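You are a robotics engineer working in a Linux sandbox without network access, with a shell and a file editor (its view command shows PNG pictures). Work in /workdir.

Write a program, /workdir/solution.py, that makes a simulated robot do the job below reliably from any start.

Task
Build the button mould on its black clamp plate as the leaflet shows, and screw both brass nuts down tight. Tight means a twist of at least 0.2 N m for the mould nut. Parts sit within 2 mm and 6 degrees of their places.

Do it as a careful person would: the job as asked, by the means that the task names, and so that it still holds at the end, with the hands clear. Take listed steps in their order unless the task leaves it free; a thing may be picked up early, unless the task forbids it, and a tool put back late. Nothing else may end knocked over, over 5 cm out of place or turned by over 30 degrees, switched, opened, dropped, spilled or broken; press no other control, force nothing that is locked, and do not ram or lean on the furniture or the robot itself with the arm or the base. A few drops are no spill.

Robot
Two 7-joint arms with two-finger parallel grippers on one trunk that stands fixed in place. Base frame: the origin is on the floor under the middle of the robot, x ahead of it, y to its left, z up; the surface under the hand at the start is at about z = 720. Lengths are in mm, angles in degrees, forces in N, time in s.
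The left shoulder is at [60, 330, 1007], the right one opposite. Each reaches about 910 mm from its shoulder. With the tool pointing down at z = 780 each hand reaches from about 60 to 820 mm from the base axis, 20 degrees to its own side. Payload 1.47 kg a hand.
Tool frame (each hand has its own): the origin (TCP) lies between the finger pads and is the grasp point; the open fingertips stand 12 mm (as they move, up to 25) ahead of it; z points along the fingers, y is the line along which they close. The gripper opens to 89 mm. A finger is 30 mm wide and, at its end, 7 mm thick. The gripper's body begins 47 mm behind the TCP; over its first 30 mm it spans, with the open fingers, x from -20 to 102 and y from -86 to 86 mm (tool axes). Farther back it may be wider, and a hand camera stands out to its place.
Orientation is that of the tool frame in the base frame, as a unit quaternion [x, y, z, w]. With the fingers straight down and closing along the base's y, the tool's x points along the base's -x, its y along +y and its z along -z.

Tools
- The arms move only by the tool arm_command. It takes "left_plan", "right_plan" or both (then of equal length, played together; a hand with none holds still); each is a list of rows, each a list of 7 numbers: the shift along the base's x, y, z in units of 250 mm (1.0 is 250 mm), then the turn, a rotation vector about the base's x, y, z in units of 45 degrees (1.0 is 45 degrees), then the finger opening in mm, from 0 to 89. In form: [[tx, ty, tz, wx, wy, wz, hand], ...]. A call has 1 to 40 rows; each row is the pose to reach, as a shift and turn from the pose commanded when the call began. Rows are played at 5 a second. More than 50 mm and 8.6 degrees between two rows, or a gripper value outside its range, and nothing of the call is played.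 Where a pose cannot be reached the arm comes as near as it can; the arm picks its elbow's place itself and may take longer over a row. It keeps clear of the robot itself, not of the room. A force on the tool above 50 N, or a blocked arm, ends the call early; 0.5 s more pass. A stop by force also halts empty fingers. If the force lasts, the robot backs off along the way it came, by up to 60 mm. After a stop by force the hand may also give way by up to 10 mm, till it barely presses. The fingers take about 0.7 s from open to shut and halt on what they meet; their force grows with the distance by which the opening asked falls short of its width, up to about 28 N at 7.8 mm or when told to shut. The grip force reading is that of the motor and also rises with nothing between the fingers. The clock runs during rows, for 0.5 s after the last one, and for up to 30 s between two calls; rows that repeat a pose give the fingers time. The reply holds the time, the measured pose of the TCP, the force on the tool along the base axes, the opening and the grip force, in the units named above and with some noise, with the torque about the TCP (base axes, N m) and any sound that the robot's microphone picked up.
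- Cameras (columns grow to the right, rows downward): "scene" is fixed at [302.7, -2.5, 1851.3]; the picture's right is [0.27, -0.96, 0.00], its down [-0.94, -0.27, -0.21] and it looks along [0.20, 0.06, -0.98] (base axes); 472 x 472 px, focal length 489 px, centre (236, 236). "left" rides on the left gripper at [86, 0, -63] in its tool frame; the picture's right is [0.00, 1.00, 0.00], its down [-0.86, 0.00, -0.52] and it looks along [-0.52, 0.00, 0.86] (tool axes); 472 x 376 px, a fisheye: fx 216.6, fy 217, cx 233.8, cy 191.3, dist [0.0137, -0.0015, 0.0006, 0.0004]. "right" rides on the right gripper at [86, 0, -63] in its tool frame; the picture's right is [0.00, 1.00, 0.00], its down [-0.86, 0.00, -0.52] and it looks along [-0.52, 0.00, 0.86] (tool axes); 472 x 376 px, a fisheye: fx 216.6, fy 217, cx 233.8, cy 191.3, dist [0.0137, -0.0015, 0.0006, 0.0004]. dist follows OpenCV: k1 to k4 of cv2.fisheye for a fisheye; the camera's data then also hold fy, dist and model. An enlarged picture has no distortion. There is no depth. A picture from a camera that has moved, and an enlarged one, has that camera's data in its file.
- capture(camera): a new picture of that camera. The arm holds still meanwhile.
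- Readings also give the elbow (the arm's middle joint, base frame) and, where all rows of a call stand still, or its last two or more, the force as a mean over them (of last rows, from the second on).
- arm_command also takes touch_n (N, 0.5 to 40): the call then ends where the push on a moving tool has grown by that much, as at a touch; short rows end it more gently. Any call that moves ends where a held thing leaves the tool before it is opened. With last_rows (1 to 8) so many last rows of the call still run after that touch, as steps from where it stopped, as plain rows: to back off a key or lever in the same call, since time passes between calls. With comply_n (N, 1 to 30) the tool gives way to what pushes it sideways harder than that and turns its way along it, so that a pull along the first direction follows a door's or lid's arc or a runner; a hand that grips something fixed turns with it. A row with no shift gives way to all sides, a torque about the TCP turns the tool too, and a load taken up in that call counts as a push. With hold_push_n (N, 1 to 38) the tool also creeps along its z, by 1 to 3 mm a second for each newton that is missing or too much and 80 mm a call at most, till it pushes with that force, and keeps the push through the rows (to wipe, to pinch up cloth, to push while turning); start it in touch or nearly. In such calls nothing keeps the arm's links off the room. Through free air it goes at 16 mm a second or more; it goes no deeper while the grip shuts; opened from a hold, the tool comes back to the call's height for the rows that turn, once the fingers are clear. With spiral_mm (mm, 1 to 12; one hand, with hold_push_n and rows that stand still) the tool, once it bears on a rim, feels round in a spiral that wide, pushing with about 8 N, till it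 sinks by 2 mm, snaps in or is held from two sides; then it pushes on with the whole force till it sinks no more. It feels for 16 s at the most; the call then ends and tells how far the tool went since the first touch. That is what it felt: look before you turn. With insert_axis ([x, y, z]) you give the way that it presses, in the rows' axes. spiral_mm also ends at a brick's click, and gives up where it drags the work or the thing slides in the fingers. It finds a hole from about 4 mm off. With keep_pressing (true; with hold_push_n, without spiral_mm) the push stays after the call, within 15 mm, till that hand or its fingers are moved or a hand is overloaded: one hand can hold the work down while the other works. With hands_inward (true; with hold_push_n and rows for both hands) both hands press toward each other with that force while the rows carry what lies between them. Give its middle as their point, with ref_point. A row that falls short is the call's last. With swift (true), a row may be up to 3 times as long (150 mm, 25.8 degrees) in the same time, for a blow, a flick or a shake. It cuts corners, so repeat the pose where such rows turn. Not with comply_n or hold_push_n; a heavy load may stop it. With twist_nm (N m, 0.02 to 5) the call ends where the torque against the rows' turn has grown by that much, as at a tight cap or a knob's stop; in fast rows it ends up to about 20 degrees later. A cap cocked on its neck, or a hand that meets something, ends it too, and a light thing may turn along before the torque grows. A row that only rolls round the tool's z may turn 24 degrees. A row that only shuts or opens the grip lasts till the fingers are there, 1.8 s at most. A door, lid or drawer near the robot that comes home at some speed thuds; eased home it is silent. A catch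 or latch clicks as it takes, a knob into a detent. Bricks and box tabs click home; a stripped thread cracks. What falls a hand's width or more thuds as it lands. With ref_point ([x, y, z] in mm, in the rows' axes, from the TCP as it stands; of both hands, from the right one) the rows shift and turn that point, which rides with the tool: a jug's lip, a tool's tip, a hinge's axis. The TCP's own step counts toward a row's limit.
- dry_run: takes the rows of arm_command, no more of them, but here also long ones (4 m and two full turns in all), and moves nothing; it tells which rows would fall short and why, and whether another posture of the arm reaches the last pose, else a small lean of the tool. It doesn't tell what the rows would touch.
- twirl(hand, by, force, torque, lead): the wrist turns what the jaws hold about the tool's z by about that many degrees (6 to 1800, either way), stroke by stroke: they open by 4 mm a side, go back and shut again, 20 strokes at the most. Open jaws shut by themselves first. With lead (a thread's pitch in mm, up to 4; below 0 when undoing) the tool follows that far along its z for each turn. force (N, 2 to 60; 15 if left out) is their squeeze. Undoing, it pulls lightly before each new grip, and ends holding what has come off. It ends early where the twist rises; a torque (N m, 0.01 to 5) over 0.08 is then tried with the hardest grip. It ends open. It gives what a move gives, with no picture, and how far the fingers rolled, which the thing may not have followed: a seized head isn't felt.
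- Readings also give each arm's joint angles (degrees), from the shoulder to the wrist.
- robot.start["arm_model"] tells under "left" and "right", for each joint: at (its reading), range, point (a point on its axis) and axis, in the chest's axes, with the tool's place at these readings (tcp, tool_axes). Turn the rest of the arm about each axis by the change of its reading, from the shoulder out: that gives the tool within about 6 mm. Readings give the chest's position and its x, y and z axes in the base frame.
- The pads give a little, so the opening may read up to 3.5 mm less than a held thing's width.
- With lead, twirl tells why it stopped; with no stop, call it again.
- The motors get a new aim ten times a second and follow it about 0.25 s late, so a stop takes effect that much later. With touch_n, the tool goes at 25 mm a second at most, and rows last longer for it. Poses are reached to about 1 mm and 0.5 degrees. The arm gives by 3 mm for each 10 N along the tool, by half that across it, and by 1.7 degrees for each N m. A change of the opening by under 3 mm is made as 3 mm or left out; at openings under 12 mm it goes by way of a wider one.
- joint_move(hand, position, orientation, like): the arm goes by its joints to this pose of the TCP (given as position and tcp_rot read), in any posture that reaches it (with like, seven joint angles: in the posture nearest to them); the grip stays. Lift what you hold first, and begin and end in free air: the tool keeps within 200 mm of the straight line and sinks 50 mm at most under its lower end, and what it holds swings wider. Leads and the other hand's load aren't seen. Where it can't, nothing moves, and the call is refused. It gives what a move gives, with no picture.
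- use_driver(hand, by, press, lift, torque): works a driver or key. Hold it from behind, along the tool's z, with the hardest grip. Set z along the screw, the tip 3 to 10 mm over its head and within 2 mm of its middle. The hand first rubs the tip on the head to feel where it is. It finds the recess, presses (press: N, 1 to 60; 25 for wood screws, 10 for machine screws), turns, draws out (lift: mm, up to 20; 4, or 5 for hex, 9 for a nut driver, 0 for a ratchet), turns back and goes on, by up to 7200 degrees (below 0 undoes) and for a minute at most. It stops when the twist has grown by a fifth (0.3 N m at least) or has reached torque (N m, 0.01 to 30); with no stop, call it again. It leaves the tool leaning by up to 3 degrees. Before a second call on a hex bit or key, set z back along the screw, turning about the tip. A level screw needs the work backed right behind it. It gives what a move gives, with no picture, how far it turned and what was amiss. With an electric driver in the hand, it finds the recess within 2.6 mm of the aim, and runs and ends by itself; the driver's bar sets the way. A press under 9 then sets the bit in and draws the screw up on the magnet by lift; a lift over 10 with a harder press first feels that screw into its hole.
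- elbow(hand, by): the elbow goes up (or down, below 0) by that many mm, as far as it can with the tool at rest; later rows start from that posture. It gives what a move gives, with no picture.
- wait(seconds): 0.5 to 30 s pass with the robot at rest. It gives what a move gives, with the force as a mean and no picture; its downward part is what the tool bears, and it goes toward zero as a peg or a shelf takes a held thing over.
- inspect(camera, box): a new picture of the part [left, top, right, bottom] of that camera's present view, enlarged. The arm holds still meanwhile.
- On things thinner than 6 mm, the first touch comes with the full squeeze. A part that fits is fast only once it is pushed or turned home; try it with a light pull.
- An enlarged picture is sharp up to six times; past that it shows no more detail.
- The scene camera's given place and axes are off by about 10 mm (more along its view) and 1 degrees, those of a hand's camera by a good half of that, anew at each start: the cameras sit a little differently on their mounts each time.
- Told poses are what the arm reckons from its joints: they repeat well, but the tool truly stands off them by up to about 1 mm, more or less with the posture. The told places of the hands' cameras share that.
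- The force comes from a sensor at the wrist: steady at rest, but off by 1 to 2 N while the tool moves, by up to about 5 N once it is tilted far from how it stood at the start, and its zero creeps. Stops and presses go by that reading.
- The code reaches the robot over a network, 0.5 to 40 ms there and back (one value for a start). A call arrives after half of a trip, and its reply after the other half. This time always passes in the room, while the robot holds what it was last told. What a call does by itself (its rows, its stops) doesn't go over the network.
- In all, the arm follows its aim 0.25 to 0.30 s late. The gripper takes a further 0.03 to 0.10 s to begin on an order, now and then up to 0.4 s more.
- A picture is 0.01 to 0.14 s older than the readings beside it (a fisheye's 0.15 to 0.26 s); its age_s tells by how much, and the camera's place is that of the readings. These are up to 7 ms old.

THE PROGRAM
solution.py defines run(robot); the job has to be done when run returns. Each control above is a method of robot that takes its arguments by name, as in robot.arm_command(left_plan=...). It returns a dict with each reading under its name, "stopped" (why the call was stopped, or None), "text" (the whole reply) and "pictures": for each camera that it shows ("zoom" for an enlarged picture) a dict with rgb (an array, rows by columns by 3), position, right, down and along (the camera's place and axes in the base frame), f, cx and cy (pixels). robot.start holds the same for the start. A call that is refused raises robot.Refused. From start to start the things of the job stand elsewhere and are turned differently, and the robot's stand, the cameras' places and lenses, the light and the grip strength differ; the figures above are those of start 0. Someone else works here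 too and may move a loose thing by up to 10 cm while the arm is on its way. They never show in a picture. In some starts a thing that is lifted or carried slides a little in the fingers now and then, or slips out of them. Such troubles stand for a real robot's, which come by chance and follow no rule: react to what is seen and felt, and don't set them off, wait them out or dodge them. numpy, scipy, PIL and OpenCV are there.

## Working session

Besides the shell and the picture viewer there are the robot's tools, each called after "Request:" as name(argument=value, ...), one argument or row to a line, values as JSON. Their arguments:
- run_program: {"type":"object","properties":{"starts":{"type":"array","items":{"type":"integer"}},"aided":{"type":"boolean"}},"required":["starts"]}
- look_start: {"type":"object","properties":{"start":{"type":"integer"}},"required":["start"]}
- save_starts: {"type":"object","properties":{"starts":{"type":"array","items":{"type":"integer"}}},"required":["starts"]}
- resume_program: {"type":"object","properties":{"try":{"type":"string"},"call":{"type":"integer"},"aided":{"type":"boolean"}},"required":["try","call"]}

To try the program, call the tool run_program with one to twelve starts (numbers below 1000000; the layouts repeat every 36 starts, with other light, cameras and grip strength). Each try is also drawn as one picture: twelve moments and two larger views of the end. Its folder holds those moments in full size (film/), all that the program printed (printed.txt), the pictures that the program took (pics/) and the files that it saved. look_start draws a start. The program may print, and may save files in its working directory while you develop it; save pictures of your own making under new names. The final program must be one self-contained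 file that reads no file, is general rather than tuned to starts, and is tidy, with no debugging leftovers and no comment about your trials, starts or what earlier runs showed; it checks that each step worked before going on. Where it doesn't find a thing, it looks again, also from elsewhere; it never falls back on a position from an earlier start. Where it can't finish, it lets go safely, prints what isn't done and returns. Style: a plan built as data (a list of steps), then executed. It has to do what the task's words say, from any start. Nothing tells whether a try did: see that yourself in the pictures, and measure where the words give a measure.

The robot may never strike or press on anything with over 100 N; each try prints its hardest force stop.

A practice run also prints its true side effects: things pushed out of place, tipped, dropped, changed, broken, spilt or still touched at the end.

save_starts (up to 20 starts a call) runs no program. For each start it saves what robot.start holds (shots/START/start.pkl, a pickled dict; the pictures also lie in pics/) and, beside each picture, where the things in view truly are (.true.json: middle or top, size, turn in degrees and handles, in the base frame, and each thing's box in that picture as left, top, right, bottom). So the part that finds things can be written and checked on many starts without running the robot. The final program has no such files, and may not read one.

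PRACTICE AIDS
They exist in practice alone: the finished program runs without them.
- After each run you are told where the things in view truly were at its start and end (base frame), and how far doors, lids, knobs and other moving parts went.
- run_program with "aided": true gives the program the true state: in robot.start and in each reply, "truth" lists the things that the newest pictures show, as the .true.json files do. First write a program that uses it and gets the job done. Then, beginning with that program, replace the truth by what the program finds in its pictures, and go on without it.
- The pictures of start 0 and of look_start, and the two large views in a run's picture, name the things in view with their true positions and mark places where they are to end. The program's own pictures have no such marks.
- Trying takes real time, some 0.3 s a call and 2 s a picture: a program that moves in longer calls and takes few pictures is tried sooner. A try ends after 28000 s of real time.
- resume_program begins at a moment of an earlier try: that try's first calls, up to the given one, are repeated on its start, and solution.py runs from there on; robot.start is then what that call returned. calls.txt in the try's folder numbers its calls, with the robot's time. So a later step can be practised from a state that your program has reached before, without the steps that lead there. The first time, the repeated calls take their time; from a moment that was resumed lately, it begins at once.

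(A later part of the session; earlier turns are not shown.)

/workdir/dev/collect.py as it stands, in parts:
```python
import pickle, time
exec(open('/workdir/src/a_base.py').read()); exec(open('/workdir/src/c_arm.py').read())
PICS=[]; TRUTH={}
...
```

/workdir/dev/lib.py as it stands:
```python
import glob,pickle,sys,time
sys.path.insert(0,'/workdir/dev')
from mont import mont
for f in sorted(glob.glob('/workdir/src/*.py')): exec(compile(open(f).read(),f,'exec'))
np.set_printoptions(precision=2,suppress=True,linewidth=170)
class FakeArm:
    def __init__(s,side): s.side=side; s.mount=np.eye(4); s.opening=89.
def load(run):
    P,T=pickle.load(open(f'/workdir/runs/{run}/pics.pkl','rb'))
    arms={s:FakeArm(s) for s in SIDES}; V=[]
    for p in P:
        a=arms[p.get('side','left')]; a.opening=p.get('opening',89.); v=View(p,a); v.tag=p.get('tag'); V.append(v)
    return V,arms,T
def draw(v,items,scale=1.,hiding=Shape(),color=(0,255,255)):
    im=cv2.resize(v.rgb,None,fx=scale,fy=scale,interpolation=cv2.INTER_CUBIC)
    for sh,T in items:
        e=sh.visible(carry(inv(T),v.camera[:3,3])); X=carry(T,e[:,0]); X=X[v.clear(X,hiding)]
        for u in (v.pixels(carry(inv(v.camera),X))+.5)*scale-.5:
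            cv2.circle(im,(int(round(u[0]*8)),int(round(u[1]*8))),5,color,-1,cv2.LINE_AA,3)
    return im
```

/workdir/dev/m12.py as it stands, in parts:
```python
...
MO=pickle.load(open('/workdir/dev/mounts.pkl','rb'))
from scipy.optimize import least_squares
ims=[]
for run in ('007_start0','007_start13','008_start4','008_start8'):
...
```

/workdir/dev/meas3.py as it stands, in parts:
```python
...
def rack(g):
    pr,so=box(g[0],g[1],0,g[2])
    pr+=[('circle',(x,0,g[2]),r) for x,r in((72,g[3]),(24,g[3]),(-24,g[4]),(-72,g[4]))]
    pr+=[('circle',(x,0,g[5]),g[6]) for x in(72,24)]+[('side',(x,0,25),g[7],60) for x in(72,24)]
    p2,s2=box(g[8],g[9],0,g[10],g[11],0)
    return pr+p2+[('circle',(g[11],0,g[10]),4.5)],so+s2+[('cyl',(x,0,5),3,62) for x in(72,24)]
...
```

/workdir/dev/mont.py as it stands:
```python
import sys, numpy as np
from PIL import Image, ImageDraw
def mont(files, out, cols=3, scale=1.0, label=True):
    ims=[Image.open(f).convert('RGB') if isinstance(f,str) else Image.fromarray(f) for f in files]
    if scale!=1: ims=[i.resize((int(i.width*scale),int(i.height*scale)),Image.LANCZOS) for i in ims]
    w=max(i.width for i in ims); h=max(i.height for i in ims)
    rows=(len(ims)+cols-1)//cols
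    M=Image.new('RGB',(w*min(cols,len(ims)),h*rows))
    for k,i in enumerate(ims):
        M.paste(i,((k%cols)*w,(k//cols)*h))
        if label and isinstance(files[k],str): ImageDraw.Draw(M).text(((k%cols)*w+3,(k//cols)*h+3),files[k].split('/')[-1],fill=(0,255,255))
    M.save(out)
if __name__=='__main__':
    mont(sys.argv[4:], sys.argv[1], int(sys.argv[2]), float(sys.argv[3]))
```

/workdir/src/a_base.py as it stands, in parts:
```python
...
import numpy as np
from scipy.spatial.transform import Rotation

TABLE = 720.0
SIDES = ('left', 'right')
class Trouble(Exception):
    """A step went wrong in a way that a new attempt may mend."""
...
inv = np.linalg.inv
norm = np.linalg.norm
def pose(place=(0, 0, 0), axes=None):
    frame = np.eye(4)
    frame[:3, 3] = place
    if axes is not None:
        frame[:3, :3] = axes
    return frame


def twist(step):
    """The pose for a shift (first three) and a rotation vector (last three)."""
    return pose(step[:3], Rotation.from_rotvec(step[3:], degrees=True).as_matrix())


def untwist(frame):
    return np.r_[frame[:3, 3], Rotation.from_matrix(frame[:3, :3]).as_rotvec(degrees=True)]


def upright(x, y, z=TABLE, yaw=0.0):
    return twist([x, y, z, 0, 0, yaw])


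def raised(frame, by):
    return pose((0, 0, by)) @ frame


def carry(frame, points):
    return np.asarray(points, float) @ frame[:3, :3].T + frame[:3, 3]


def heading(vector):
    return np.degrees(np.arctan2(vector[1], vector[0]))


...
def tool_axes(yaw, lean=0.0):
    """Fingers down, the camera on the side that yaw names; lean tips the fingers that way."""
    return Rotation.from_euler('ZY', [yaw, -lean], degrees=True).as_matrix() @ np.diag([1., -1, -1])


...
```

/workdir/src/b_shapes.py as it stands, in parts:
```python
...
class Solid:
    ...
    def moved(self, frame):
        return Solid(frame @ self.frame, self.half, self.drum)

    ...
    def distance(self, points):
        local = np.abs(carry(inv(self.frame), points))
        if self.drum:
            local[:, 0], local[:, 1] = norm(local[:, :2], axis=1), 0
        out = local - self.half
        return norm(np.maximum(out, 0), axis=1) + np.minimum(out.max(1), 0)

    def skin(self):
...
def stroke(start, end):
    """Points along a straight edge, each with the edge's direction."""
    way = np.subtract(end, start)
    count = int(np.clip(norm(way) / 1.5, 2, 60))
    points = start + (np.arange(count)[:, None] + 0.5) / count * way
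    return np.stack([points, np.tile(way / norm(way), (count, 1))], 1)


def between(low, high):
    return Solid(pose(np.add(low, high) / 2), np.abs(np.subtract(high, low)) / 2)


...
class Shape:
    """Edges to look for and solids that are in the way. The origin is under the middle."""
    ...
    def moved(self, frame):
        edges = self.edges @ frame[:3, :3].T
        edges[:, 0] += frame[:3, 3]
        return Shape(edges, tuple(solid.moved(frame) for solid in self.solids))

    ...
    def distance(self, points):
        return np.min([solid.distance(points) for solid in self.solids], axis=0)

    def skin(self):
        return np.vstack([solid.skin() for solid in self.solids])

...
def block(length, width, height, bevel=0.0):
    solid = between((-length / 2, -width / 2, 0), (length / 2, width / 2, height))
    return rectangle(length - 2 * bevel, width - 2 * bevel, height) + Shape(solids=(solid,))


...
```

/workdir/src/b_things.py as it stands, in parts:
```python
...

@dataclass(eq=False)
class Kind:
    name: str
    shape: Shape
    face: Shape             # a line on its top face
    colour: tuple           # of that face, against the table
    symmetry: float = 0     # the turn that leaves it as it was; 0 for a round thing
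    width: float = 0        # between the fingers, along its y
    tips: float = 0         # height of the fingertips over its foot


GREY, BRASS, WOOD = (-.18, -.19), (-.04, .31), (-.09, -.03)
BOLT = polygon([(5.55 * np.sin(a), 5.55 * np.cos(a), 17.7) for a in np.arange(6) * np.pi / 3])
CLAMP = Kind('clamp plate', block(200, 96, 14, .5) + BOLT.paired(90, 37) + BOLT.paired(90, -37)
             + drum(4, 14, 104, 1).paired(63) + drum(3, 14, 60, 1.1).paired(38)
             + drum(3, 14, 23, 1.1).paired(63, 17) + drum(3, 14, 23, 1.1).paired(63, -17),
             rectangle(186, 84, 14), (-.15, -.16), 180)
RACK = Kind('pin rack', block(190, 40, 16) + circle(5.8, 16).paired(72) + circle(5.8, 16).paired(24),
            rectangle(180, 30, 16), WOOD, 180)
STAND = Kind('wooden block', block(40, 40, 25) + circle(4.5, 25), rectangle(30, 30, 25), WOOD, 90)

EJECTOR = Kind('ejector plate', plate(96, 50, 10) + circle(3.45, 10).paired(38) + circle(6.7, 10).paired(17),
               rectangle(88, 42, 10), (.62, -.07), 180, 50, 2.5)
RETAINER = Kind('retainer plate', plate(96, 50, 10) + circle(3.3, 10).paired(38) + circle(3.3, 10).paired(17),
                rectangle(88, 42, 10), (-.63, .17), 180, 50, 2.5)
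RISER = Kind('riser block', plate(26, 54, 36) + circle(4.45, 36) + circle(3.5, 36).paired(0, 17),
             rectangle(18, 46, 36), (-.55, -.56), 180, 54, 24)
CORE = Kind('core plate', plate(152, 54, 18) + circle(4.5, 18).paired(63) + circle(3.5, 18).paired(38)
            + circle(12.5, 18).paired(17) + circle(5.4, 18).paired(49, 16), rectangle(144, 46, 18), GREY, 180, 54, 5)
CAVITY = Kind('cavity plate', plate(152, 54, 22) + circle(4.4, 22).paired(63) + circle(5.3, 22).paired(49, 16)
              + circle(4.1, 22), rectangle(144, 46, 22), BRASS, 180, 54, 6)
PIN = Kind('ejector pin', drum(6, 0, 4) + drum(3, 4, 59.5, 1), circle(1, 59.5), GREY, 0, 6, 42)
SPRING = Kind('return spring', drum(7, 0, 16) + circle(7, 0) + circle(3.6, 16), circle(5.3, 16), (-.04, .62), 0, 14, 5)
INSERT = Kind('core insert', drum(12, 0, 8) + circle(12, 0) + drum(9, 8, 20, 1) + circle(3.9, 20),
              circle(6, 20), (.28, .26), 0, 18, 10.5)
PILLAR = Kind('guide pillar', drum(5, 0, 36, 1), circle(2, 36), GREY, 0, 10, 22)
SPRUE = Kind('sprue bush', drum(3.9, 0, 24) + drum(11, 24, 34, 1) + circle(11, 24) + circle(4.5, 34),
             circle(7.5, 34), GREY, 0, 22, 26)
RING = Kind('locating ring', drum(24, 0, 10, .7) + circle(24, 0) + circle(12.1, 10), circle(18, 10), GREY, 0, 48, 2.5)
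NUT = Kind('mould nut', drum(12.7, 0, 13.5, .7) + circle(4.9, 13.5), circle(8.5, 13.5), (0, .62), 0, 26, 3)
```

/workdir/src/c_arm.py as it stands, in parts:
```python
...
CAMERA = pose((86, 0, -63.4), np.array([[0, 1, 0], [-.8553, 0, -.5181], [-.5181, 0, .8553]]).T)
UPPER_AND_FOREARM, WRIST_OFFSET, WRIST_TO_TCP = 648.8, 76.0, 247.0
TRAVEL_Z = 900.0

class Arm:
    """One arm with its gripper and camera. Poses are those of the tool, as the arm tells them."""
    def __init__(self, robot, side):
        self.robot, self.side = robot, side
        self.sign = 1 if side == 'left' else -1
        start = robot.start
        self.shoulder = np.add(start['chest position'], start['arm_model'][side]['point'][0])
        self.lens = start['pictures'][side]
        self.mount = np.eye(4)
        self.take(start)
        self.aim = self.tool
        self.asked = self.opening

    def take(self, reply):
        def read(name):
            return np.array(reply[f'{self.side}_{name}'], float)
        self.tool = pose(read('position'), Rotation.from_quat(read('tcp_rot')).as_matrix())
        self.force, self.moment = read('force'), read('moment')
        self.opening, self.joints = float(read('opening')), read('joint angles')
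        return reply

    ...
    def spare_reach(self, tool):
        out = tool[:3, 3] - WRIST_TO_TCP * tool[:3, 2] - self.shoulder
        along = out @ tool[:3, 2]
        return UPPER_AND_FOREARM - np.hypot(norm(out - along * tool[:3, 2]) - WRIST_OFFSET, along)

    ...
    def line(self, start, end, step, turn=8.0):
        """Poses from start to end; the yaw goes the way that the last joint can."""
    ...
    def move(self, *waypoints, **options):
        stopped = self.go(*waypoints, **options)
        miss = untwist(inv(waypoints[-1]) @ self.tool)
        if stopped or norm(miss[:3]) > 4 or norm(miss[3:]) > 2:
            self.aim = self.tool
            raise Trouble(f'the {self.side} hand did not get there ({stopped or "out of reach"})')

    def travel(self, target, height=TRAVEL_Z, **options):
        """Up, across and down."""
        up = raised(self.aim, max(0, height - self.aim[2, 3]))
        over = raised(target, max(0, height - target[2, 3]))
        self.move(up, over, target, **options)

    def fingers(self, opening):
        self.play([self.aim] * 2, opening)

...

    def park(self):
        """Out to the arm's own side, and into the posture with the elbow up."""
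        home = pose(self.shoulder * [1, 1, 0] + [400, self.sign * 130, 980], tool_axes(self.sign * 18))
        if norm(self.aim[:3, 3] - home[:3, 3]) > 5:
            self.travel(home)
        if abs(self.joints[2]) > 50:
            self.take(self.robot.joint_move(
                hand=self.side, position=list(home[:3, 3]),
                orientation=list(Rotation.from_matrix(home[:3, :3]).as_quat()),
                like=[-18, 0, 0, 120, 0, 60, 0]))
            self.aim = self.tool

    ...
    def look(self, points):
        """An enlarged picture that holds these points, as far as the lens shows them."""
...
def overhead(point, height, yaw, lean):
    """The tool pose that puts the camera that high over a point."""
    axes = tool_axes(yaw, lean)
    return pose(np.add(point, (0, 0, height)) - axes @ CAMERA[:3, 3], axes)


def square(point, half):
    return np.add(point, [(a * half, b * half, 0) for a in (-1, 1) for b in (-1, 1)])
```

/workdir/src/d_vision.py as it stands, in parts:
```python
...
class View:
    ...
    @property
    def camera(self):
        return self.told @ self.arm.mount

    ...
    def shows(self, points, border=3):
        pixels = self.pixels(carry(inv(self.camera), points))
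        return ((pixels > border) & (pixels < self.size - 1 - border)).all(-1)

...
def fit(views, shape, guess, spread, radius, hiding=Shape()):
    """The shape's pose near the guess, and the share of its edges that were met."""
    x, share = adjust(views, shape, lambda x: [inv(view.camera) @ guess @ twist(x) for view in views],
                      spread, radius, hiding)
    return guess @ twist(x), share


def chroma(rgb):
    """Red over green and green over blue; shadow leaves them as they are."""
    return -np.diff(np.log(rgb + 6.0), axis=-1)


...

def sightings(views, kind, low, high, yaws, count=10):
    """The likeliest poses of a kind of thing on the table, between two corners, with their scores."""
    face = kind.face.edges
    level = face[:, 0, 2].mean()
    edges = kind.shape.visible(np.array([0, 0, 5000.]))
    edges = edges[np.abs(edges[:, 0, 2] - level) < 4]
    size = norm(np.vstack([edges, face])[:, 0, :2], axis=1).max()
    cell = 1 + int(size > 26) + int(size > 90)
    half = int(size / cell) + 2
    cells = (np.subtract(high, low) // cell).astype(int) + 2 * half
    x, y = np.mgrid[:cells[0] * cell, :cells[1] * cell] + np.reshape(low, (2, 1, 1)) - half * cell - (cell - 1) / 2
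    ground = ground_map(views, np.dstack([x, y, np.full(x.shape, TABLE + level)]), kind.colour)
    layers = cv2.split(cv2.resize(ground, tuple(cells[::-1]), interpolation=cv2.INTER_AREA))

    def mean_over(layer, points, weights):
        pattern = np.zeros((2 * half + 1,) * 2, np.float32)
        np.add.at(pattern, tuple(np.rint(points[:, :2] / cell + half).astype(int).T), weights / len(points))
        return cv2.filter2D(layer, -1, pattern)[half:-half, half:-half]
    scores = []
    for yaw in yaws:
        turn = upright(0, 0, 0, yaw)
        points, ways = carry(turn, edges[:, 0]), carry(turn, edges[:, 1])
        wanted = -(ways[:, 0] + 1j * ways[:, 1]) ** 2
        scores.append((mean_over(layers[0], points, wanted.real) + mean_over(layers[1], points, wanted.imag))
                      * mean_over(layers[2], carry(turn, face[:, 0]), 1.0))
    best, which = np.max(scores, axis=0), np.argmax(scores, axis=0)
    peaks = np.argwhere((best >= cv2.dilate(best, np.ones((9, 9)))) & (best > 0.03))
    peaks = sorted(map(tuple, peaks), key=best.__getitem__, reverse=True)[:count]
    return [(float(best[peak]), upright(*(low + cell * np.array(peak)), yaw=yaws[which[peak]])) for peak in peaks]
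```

View /tmp/m.png

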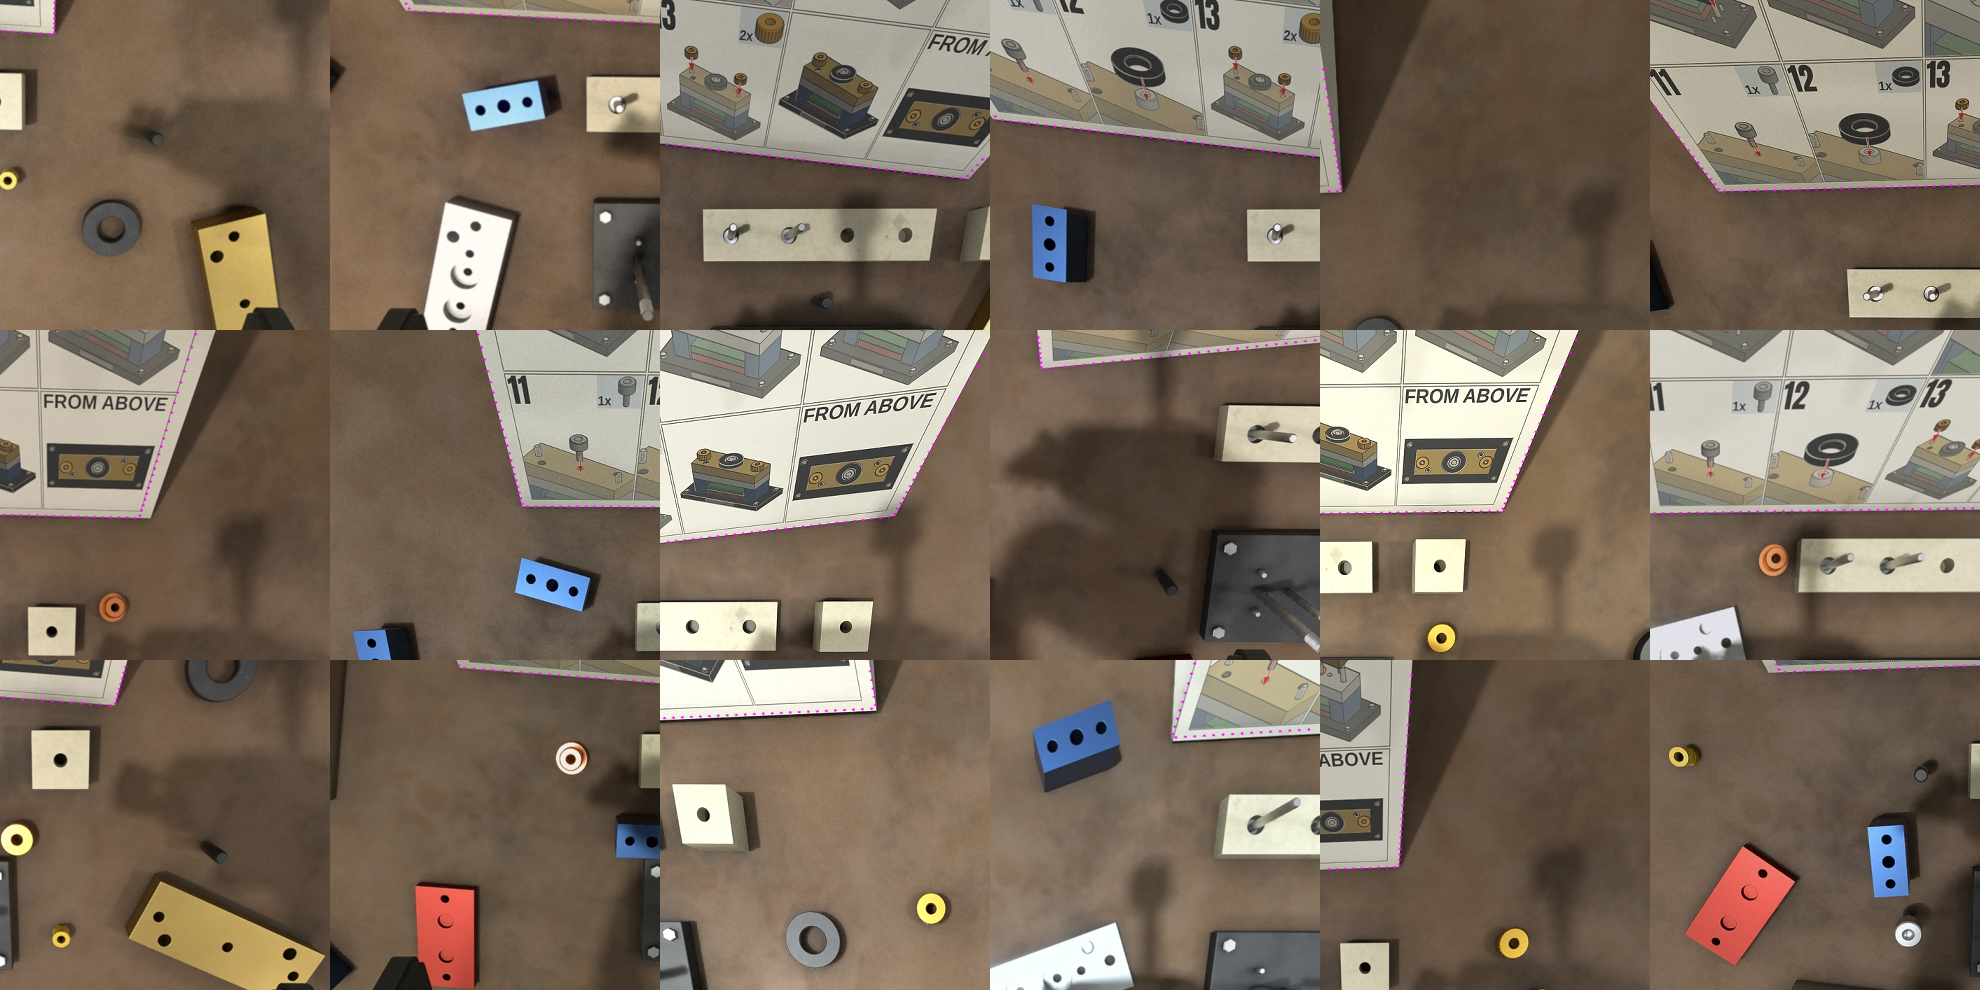

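```bash
cd /workdir && python3 - <<'E'
s=open('src/b_things.py').read()
s=s.replace('''
EJECTOR = Kind(''','''SLOPE = twist([0, 0, 1, 60, 0, 0])
LEAFLET = Kind('leaflet', block(420, 320, 2).moved(SLOPE @ pose((0, 160, -2))),
               Shape(stroke(np.array([-210, 2, 1]), (210, 2, 1))), (-.15, -.12), 360)

EJECTOR = Kind(''')
s+='''

@dataclass(eq=False)
class Thing:
    kind: Kind
    pose: np.ndarray

    @property
    def shape(self):
        return self.kind.shape.moved(self.pose)

    @property
    def top(self):
        return carry(self.pose, (0, 0, self.kind.height))

    def overlaps(self, shape):
        return shape.distance(np.vstack([self.shape.skin(), self.top])).min() < -1.5


def together(things):
    return sum((thing.shape for thing in things), Shape())


@dataclass(eq=False)
class Step:
    kind: Kind
    seat: tuple     # where its foot belongs, in the clamp plate's frame
    entry: float    # the height at which its foot first meets the mould


PLAN = [
    Step(EJECTOR, (0, 0, 14), 60),
    Step(PIN, (17, 0, 20), 24),
    Step(PIN, (-17, 0, 20), 24),
    Step(RETAINER, (0, 0, 24), 79.5),
    Step(SPRING, (38, 0, 34), 60),
    Step(SPRING, (-38, 0, 34), 60),
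    Step(RISER, (63, 0, 14), 104),
    Step(RISER, (-63, 0, 14), 104),
    Step(CORE, (0, 0, 50), 104),
    Step(INSERT, (17, 0, 60), 79.5),
    Step(INSERT, (-17, 0, 60), 79.5),
    Step(PILLAR, (49, 16, 54), 68),
    Step(PILLAR, (-49, -16, 54), 68),
    Step(CAVITY, (0, 0, 68), 104),
    Step(SPRUE, (0, 0, 66), 90),
    Step(RING, (0, 0, 90), 100),
    Step(NUT, (63, 0, 90), 104),
    Step(NUT, (-63, 0, 90), 104),
]
'''
s=s.replace('''    tips: float = 0         # height of the fingertips over its foot
''','''    tips: float = 0         # height of the fingertips over its foot

    @property
    def height(self):
        return self.face.edges[0, 0, 2]

    @property
    def size(self):
        return norm(self.shape.edges[:, 0, :2], axis=1).max()

    @property
    def yaws(self):
        return np.arange(0, max(self.symmetry, 1), 3.0)
''')
open('src/b_things.py','w').write(s)

s=open('src/d_vision.py').read()
s=s.replace('def sightings(views, kind, low, high, yaws, count=10):','def sightings(views, kind, low, high, yaws):')
s=s.replace('''    level = face[:, 0, 2].mean()
''','''    level = kind.height
''')
s=s.replace('''    peaks = sorted(map(tuple, peaks), key=best.__getitem__, reverse=True)[:count]
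    return [(float(best[peak]), upright(*(low + cell * np.array(peak)), yaw=yaws[which[peak]])) for peak in peaks]
''','''    return [(float(best[peak]), Thing(kind, upright(*(low + cell * np.array(peak)), yaw=yaws[which[peak]])))
            for peak in sorted(map(tuple, peaks), key=best.__getitem__, reverse=True)[:80]]


def settle(views, thing, radius=3.0, hiding=Shape()):
    """Slides a thing on its support to where the views show it; gives the share of edges met."""
    views = [view for view in views if view.shows(thing.shape.edges[:, 0]).mean() > 0.2]
    spread = [radius, radius, 0, 0, 0, 2 * bool(thing.kind.symmetry)]
    fits = [fit([view], thing.kind.shape, thing.pose, spread, radius, hiding) for view in views]
    if not fits:
        return 0.0
    weights = [share ** 4 * view.shows(thing.shape.edges[:, 0]).mean() ** 2 + 1e-9 for view, (_, share) in zip(views, fits)]
    thing.pose = thing.pose @ twist(np.average([untwist(inv(thing.pose) @ found) for found, _ in fits], 0, weights))
    return float(np.mean([share for _, share in fits]))
''')
open('src/d_vision.py','w').write(s)

s=open('src/a_base.py').read()
s=s.replace("from scipy.spatial.transform import Rotation","from scipy.optimize import least_squares\nfrom scipy.spatial.transform import Rotation")
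open('src/a_base.py','w').write(s)
E
cat > src/e_bench.py <<'E'


# ------------------------------------------------------------------------------------- bench

WHOLE_TABLE = np.array([[240, -580], [950, 580]])
STATIONS = ((400, 410), (400, 140), (750, 140), (750, 410))


class Bench:
    """What stands where on the table, and the ways to find that out."""

    def __init__(self, robot):
        self.arms = [Arm(robot, side) for side in SIDES]
        self.mould = CLAMP.shape    # with the parts that are in, in the clamp plate's frame
        self.clamp = {}             # its pose as each arm has it
        self.fixtures, self.loose, self.leaflet, self.rack = [], [], None, None
        self.todo = list(PLAN)

    def scenery(self, arm, but=None):
        return self.mould.moved(self.clamp[arm]) + together(
            thing for thing in self.fixtures + self.loose if thing is not but)

    def use(self, arm):
        for other in self.arms:
            if other is not arm:
                self.fly(other, other.home)
                other.straighten()

    def pulled_back(self, arm, tool):
        """This pose, or the nearest one toward the shoulder that is in reach and off the leaflet."""
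        back = pose(np.append((arm.shoulder - tool[:3, 3])[:2], 0) / norm((arm.shoulder - tool[:3, 3])[:2]) * 8)
        for _ in range(40):
            if arm.spare_reach(tool) > 12 and (
                    self.leaflet is None or self.leaflet.shape.distance(carry(tool, HAND_SKIN)).min() > 12):
                break
            tool = back @ tool
        return tool

    def fly(self, arm, target, height=TRAVEL_Z, **options):
        """Up, across and down."""
        if np.abs(arm.aim - target).max() < 0.01:
            return
        up, over = (raised(tool, max(0, height - tool[2, 3])) for tool in (arm.aim, target))
        across = [up, *arm.line(up, over, 45)]
        arm.move(*(self.pulled_back(arm, tool) for tool in across), target, **options)

    def scan(self, arm, point, yaw=0.0):
        """Four enlarged pictures from high over a point."""
        point = np.append(point[:2], TABLE)
        self.fly(arm, self.pulled_back(arm, overhead(point, 340, yaw, 15)), opening=89)
        return [arm.look(square(corner, 125)) for corner in square(point, 80)]

    def survey(self, shift=0):
        views = []
        for arm in self.arms:
            self.use(arm)
            own = [view for x, y in STATIONS for view in self.scan(arm, (x - shift, arm.sign * (y - shift)))]
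            arm.table_chroma = np.median([chroma(view.rgb[::8, ::8]) for view in own], axis=(0, 1, 2))
            views += own
        return views

    def calibrate(self, arm, clamp):
        """Views of the clamp plate from all round tell how the camera sits on the hand."""
        self.use(arm)
        marks = CLAMP.shape.edges[::12, 0]
        seen = []

        def misses(x):
            return np.concatenate([x[:6] / [6, 6, 6, .7, .7, .7]] + [
                (carry(told @ twist(x[:6]) @ plate_pose, marks) - carry(upright(*x[6:8], yaw=x[8]), marks)).ravel() / 2
                for told, plate_pose in seen])
        x = np.r_[np.zeros(6), clamp[:2, 3], heading(clamp[:, 0])]
        for roll, lean, aside in ((-110, 0, 0), (-70, 15, 70), (-30, 30, -70), (0, 5, 70),
                                  (30, 25, 70), (70, 10, -70), (110, 0, 0)):
            axes = tool_axes(heading(clamp[:3, 3] - arm.shoulder) + roll, lean)
            tool = pose(clamp[:3, 3] - axes @ carry(CAMERA, (aside, -55, 230)), axes)
            self.fly(arm, self.pulled_back(arm, raised(tool, max(0, TRAVEL_Z - tool[2, 3]))))
            view = arm.look(grown(carry(clamp, marks), 15))
            guesses = sightings([view], CLAMP, x[6:8] - 30, x[6:8] + 30, x[8] + np.arange(-4.5, 5, 1.5))[:2]
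            fits = [fit([view], CLAMP.shape, guess.pose, [5, 5, 12, 1, 1, 2], 9) for _, guess in guesses]
            found, share = max(fits, key=lambda result: result[1], default=(None, 0))
            if share > 0.6:
                seen.append((view.told, inv(view.camera) @ found))
                x = least_squares(misses, x, loss='soft_l1', f_scale=0.4).x
                arm.mount, clamp = twist(x[:6]), upright(*x[6:8], yaw=x[8])
        if len(seen) < 4:
            raise Trouble('the clamp plate was not seen clearly')
        self.clamp[arm] = clamp

    def find_fixtures(self, views):
        self.fixtures = []
        for kind in (LEAFLET, RACK, STAND):
            yaws = np.arange(-125, -55, 1.0) if kind is LEAFLET else kind.yaws
            rated = []
            for score, thing in self.free(sightings(views, kind, *WHOLE_TABLE, yaws), 3):
                settle(views, thing, 20 if kind is LEAFLET else 4)
                rated.append((score * settle(views, thing), thing))
            if not rated:
                raise Trouble(f'the {kind.name} was not found')
            self.fixtures.append(max(rated, key=lambda entry: entry[0])[1])
            self.leaflet = self.fixtures[0]
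        self.rack = self.fixtures[1]

    def free(self, seen, count):
        """The first sightings that do not lie in something that is already known."""
        known = self.scenery(self.arms[0])
        if self.leaflet:
            known += Shape(solids=(between((-225, 0, -10), (225, 400, 300)),)).moved(self.leaflet.pose)
        return list(itertools.islice((entry for entry in seen if not entry[1].overlaps(known)), count))

    def take_stock(self, views, low, high):
        """Finds the loose parts between two corners anew, the large ones first."""
        def inside(thing):
            return (low < thing.pose[:2, 3]).all() and (thing.pose[:2, 3] < high).all()
        self.loose = [thing for thing in self.loose if not inside(thing)]
        wanted = [step.kind for step in self.todo]
        for large in (True, False):
            seen = []
            for kind in dict.fromkeys(wanted):
                if (kind.size > 20) == large and kind is not PIN:
                    seen += self.free(sightings(views, kind, low, high, kind.yaws), 3 if large else 5)
            if not large and PIN in wanted:
                pins = (Thing(PIN, self.rack.pose @ pose((x, 0, 4))) for x in (72, 24, -24, -72))
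                seen += [(0.6, pin) for pin in pins if inside(pin)]
            rated = [(score * settle(views, thing, hiding=self.near(thing)), thing) for score, thing in seen if score > .2]
            for rating, thing in sorted(rated, key=lambda entry: -entry[0]):
                if rating > 0.25 and thing.kind in wanted and not any(map(thing.overlaps, (t.shape for t in self.loose))):
                    wanted.remove(thing.kind)
                    self.loose.append(thing)

    def near(self, thing, arm=None):
        """What stands close enough to a thing to hide it or to be in the hand's way."""
        solids = self.scenery(arm or self.arms[0], thing).solids
        return Shape(solids=tuple(solid for solid in solids if solid.distance(thing.top[None])[0] < 170))

    def explore(self):
        for shift in (0, 60, -40):
            views = self.survey(shift)
            seen = [entry for arm in self.arms for entry in
                    sightings([view for view in views if view.arm is arm], CLAMP, *WHOLE_TABLE, CLAMP.yaws)[:2]]
            for _, clamp in sorted(seen, key=lambda entry: -entry[0])[:1]:
                try:
                    for arm in self.arms[::-1]:
                        self.calibrate(arm, clamp.pose)
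                    self.find_fixtures(views)
                    return self.take_stock(views, *WHOLE_TABLE)
                except Trouble as trouble:
                    print(f'Looking again: {trouble}.')
        raise Trouble('the clamp plate, the rack or the leaflet was not found')
E
python3 - <<'E'
s=open('/workdir/src/c_arm.py').read()
old=s[s.index("    def travel("):s.index("    def fingers(")]
s=s.replace(old,'')
old=s[s.index("    def park("):s.index("    def camera(")]
s=s.replace(old,'''    def straighten(self):
        """At home, back into the posture with the elbow up."""
        if abs(self.joints[2]) > 50:
            self.take(self.robot.joint_move(
                hand=self.side, position=list(self.home[:3, 3]),
                orientation=list(Rotation.from_matrix(self.home[:3, :3]).as_quat()),
                like=[-18, 0, 0, 120, 0, 60, 0]))
            self.aim = self.tool

''')
s=s.replace('''        self.mount = np.eye(4)
''','''        self.home = pose(self.shoulder * [1, 1, 0] + [400, self.sign * 130, 980], tool_axes(self.sign * 18))
        self.mount, self.table_chroma = np.eye(4), None
''')
s=s.replace("TRAVEL_Z = 900.0","TRAVEL_Z = 875.0\nHAND_SKIN = hand(89).skin()[::7]")
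s+='''

def grown(points, by):
    return np.vstack([points + way * by for way in (*np.eye(3), *-np.eye(3))])
'''
open('/workdir/src/c_arm.py','w').write(s)
E
cat > dev/t1.py <<'E'
exec(open('/workdir/dev/lib.py').read())
MO=pickle.load(open('/workdir/dev/mounts.pkl','rb')); OUT={}
for run in list(MO)[int(sys.argv[1])::2]:
    V,arms,T=load(run); sv=[v for v in V if v.tag=='survey']; t0=time.time()
    b=Bench.__new__(Bench); b.arms=list(arms.values()); b.mould=CLAMP.shape; b.clamp={a:MO[run]['M'] for a in b.arms}; b.fixtures=[]; b.loose=[]; b.leaflet=None; b.todo=list(PLAN)
    for s,a in arms.items():
        a.table_chroma=np.median([chroma(v.rgb[::8,::8]) for v in sv if v.arm is a],axis=(0,1,2)); a.mount=MO[run][s]
    S={}; st=settle
    def settle(views,thing,*a,**k): q=st(views,thing,*a,**k); thing.q=q; return q
    si=sightings
    def sightings(*a):
        r=si(*a)
        for s,t in r: t.s=s; S.setdefault(t.kind.name,[]).append(t)
        return r
    b.find_fixtures(sv); t1=time.time(); b.take_stock(sv,*WHOLE_TABLE); settle=st; sightings=si
    print(run,len(b.loose),round(t1-t0,1),round(time.time()-t1,1),[(t.kind.name,untwist(t.pose)[[0,1,5]],round(t.s,2),round(t.q,2)) for t in b.fixtures])
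    o=[]
    for t in sorted(b.loose,key=lambda t:t.kind.name):
        d=min([norm(t.pose[:2,3]-x['centre'][:2]) for n,x in T.values() if x['name']==t.kind.name]+[99])
        o.append(f"{t.kind.name.split()[t.kind.name.split()[0] in('ejector','core','return','guide','mould','locating') and t.kind.name[-5:]!='plate'][:4]} {getattr(t,'s',0):.2f}*{t.q:.2f} {d:.0f}")
    print('   ',' | '.join(o))
    rej=sorted([(t.s*t.q,t) for L in S.values() for t in L if hasattr(t,'q') and t not in b.loose+b.fixtures and t.kind.width],key=lambda e:-e[0])[:4]
    print('    rejected',[(t.kind.name,round(t.s,2),round(t.q,2),t.pose[:2,3].round(),any(t.overlaps(u.shape) for u in b.loose)) for _,t in rej])
    pickle.dump([(t.kind.name,t.pose) for t in b.fixtures+b.loose]+[('clamp plate',MO[run]['M'])],open(f'/workdir/dev/layout_{run}.pkl','wb'))
E
python3 dev/t1.py 0 > /tmp/a.txt & python3 dev/t1.py 1; wait; cat /tmp/a.txt
```

```text
007_start13 18 7.0 23.7 [('leaflet', array([852., 143., -96.]), 0.74, 0.0), ('pin rack', array([785.45,  60.53,  89.92]), 0.26, 0.91), ('wooden block', array([785.05, -90.02,  89.82]), 0.28, 1.0)]
    cavi 0.63*1.00 0 | inse 0.52*0.87 0 | inse 0.46*0.71 1 | core 0.69*0.87 1 | pin 0.00*0.83 1 | pin 0.00*0.58 1 | ejec 0.64*0.77 1 | pill 0.72*0.93 1 | pill 0.81*0.83 1 | ring 0.80*0.81 1 | nut 0.78*0.77 99 | nut 0.50*0.57 99 | reta 0.78*0.96 1 | spri 0.96*0.90 0 | spri 0.48*0.87 1 | rise 0.81*0.98 1 | rise 0.66*0.93 1 | spru 0.78*0.67 1
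    rejected [('guide pillar', 0.87, 0.29, array([248., 157.]), False), ('guide pillar', 0.65, 0.3, array([ 247., -149.]), False), ('guide pillar', 0.59, 0.32, array([553., 119.]), True), ('retainer plate', 0.28, 0.55, array([624., 407.]), True)]
008_start2 18 6.9 20.0 [('leaflet', array([831., -13., -90.]), 0.75, 0.0), ('pin rack', array([735.6 ,  10.41,  90.16]), 0.21, 0.86), ('wooden block', array([ 736.09, -140.44,    0.15]), 0.25, 1.0)]
    cavi 0.73*0.92 1 | inse 0.77*0.86 2 | inse 0.63*0.91 1 | core 0.65*0.70 1 | pin 0.00*0.96 1 | pin 0.00*0.56 1 | ejec 0.69*0.89 1 | pill 0.72*0.94 0 | pill 0.73*0.92 1 | ring 0.84*0.72 1 | nut 0.95*0.93 99 | nut 0.61*0.77 99 | reta 0.73*0.92 0 | spri 0.90*0.92 2 | spri 0.53*0.93 0 | rise 0.83*0.90 1 | rise 0.77*0.95 1 | spru 0.86*0.65 1
    rejected [('guide pillar', 0.66, 0.38, array([ 531., -113.]), True), ('return spring', 0.51, 0.38, array([ 380., -150.]), True), ('return spring', 0.27, 0.65, array([ 429., -147.]), True), ('sprue bush', 0.34, 0.49, array([ 381., -154.]), True)]
008_start4 14 6.1 21.4 [('leaflet', array([765.65, -10.41, -89.6 ]), 0.22, 0.29), ('pin rack', array([760.19, 560.14,  -0.03]), 0.1, 0.39), ('wooden block', array([523.46, 556.26,   0.03]), 0.14, 0.32)]
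    cavi 0.75*0.87 0 | inse 0.38*0.85 1 | core 0.55*0.82 1 | ejec 0.70*0.94 1 | pill 0.84*0.97 1 | pill 0.65*0.93 0 | ring 0.88*0.73 0 | nut 0.88*0.83 99 | nut 0.78*0.84 99 | reta 0.79*0.88 1 | spri 0.89*0.93 1 | rise 0.82*0.90 0 | rise 0.47*1.00 0 | spru 0.82*0.76 1
    rejected [('guide pillar', 0.67, 0.47, array([456., -80.]), True), ('guide pillar', 0.88, 0.29, array([250., 147.]), False), ('guide pillar', 0.75, 0.31, array([ 246., -151.]), False), ('sprue bush', 0.32, 0.52, array([ 366., -183.]), True)]
008_start6 18 6.2 19.4 [('leaflet', array([ 903., -160.,  -87.]), 0.72, 0.0), ('pin rack', array([834.76, -88.8 ,  90.19]), 0.36, 0.84), ('wooden block', array([ 835.13, -238.28,    0.26]), 0.41, 1.0)]
    cavi 0.66*0.86 1 | inse 0.90*0.77 1 | inse 0.56*0.78 2 | core 0.49*0.79 3 | pin 0.00*0.87 1 | pin 0.00*0.48 1 | ejec 0.50*0.93 2 | pill 0.77*0.95 2 | pill 0.75*0.93 1 | ring 0.83*0.86 1 | nut 0.82*0.91 99 | nut 0.64*0.78 99 | reta 0.63*1.00 3 | spri 0.73*0.88 3 | spri 0.60*0.81 2 | rise 0.82*0.98 4 | rise 0.71*1.00 3 | spru 0.82*0.71 1
    rejected [('guide pillar', 0.94, 0.29, array([251., 155.]), False), ('return spring', 0.41, 0.67, array([ 635., -187.]), True), ('sprue bush', 0.49, 0.54, array([ 767., -413.]), True), ('guide pillar', 0.57, 0.42, array([ 598., -349.]), True)]
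008_start8 18 6.0 18.7 [('leaflet', array([825.98,  32.67, -87.14]), 0.44, 0.47), ('pin rack', array([734.86, 110.64,  90.11]), 0.22, 0.9), ('wooden block', array([735.23, -39.93,  -0.15]), 0.26, 1.0)]
    cavi 0.63*0.99 0 | inse 0.84*0.83 1 | inse 0.87*0.65 3 | core 0.56*0.89 1 | pin 0.00*0.81 0 | pin 0.00*0.71 1 | ejec 0.56*0.87 1 | pill 0.91*0.91 0 | pill 0.84*0.92 1 | ring 0.78*0.92 1 | nut 0.63*0.84 99 | nut 0.58*0.79 1 | reta 0.57*0.87 1 | spri 0.75*0.87 1 | spri 0.63*0.96 2 | rise 0.78*0.95 1 | rise 0.66*1.00 1 | spru 0.81*0.72 1
    rejected [('guide pillar', 0.58, 0.48, array([695., -27.]), True), ('sprue bush', 0.46, 0.57, array([ 412., -125.]), True), ('sprue bush', 0.45, 0.57, array([683., 147.]), True), ('retainer plate', 0.28, 0.78, array([397., 195.]), False)]
007_start0 18 11.7 23.1 [('leaflet', array([793.98, 102.77, -92.31]), 0.58, 0.59), ('pin rack', array([735.46,  60.58,  89.89]), 0.26, 0.88), ('wooden block', array([735.22, -89.9 ,  90.02]), 0.45, 1.0)]
    cavi 0.65*0.92 1 | inse 0.81*0.70 1 | inse 0.58*0.74 1 | core 0.65*0.76 1 | pin 0.00*0.84 1 | pin 0.00*0.64 1 | ejec 0.61*0.76 1 | pill 0.81*0.79 0 | pill 0.84*0.75 1 | ring 0.86*0.80 1 | nut 0.68*0.77 99 | nut 0.65*0.75 99 | reta 0.65*0.77 1 | spri 0.92*0.96 1 | spri 0.56*0.93 0 | rise 0.82*0.80 0 | rise 0.57*0.96 1 | spru 0.79*0.59 1
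    rejected [('guide pillar', 0.46, 0.39, array([673.,  -4.]), True), ('guide pillar', 0.3, 0.52, array([ 785., -128.]), False), ('retainer plate', 0.25, 0.5, array([632., 487.]), True), ('core insert', 0.41, 0.3, array([676., -97.]), True)]
008_start1 18 6.4 19.6 [('leaflet', array([822.31,  96.05, -88.28]), 0.58, 0.68), ('pin rack', array([737.04, 109.86,  90.02]), 0.26, 0.91), ('wooden block', array([736.67, -39.99,  90.19]), 0.22, 1.0)]
    cavi 0.55*0.95 2 | inse 0.60*0.82 1 | inse 0.44*0.85 3 | core 0.57*0.82 3 | pin 0.00*0.79 1 | pin 0.00*0.71 2 | ejec 0.64*0.77 3 | pill 0.86*0.81 2 | pill 0.72*0.94 3 | ring 0.88*0.76 2 | nut 0.77*0.85 2 | nut 0.66*0.80 1 | reta 0.67*1.00 2 | spri 0.74*0.85 2 | spri 0.57*0.87 2 | rise 0.74*1.00 2 | rise 0.74*0.90 2 | spru 0.55*0.67 3
    rejected [('return spring', 0.42, 0.61, array([440., -97.]), True), ('sprue bush', 0.53, 0.46, array([634., -82.]), True), ('ejector plate', 0.25, 0.84, array([350., 449.]), False), ('cavity plate', 0.25, 0.81, array([624., 387.]), False)]
008_start3 18 6.3 20.5 [('leaflet', array([798.79, -69.18, -84.75]), 0.62, 1.0), ('pin rack', array([734.28, -89.24,  90.07]), 0.3, 0.86), ('wooden block', array([ 734.37, -238.68,   90.18]), 0.43, 1.0)]
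    cavi 0.70*0.98 2 | inse 0.81*0.94 1 | inse 0.68*0.86 1 | core 0.42*0.79 3 | pin 0.00*0.95 1 | pin 0.00*0.70 1 | ejec 0.60*0.88 1 | pill 0.79*0.93 0 | pill 0.62*0.92 2 | ring 0.87*0.92 1 | nut 0.73*0.86 99 | nut 0.57*0.73 99 | reta 0.49*0.80 0 | spri 0.65*0.91 1 | spri 0.54*0.90 2 | rise 0.85*0.88 0 | rise 0.71*0.79 1 | spru 0.91*0.66 1
    rejected [('guide pillar', 0.78, 0.67, array([ 360., -375.]), True), ('mould nut', 0.5, 0.54, array([ 357., -373.]), True), ('return spring', 0.34, 0.61, array([ 753., -411.]), True), ('mould nut', 0.22, 0.71, array([ 753., -411.]), True)]
008_start5 18 6.6 19.6 [('leaflet', array([787.44,  36.77, -94.08]), 0.65, 0.99), ('pin rack', array([734.53,  11.77,  90.07]), 0.24, 0.88), ('wooden block', array([ 734.72, -140.26,   -0.01]), 0.32, 1.0)]
    cavi 0.72*1.00 0 | inse 0.71*0.83 1 | inse 0.36*0.85 3 | core 0.57*0.87 2 | pin 0.00*0.95 2 | pin 0.00*0.57 3 | ejec 0.65*0.91 3 | pill 0.76*1.00 1 | pill 0.47*0.92 2 | ring 0.82*0.88 1 | nut 0.92*0.81 99 | nut 0.58*0.84 99 | reta 0.76*0.95 1 | spri 0.94*0.98 0 | spri 0.49*0.87 2 | rise 0.76*0.96 2 | rise 0.82*0.86 3 | spru 0.91*0.68 0
    rejected [('guide pillar', 0.75, 0.38, array([326., -95.]), True), ('sprue bush', 0.54, 0.48, array([737., 161.]), True), ('sprue bush', 0.47, 0.51, array([ 678., -108.]), True), ('return spring', 0.31, 0.75, array([736., 162.]), True)]
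008_start7 18 5.7 18.6 [('leaflet', array([810.49,  42.08, -88.48]), 0.58, 1.0), ('pin rack', array([734.53,  10.61,  90.07]), 0.26, 0.83), ('wooden block', array([ 734.46, -139.56,    0.09]), 0.3, 1.0)]
    cavi 0.67*0.93 1 | inse 0.69*0.78 0 | inse 0.51*0.88 1 | core 0.62*0.95 1 | pin 0.00*0.95 1 | pin 0.00*0.62 1 | ejec 0.67*0.82 1 | pill 0.87*0.91 1 | pill 0.89*0.73 1 | ring 0.88*0.96 0 | nut 0.75*0.79 99 | nut 0.69*0.78 99 | reta 0.81*0.95 0 | spri 0.88*0.89 1 | spri 0.57*0.88 1 | rise 0.82*0.83 0 | rise 0.85*0.77 0 | spru 0.91*0.78 1
    rejected [('guide pillar', 0.75, 0.42, array([615., 153.]), True), ('guide pillar', 0.35, 0.46, array([661.,  98.]), False), ('retainer plate', 0.28, 0.51, array([441., 382.]), True), ('retainer plate', 0.29, 0.47, array([450., 341.]), True)]
```

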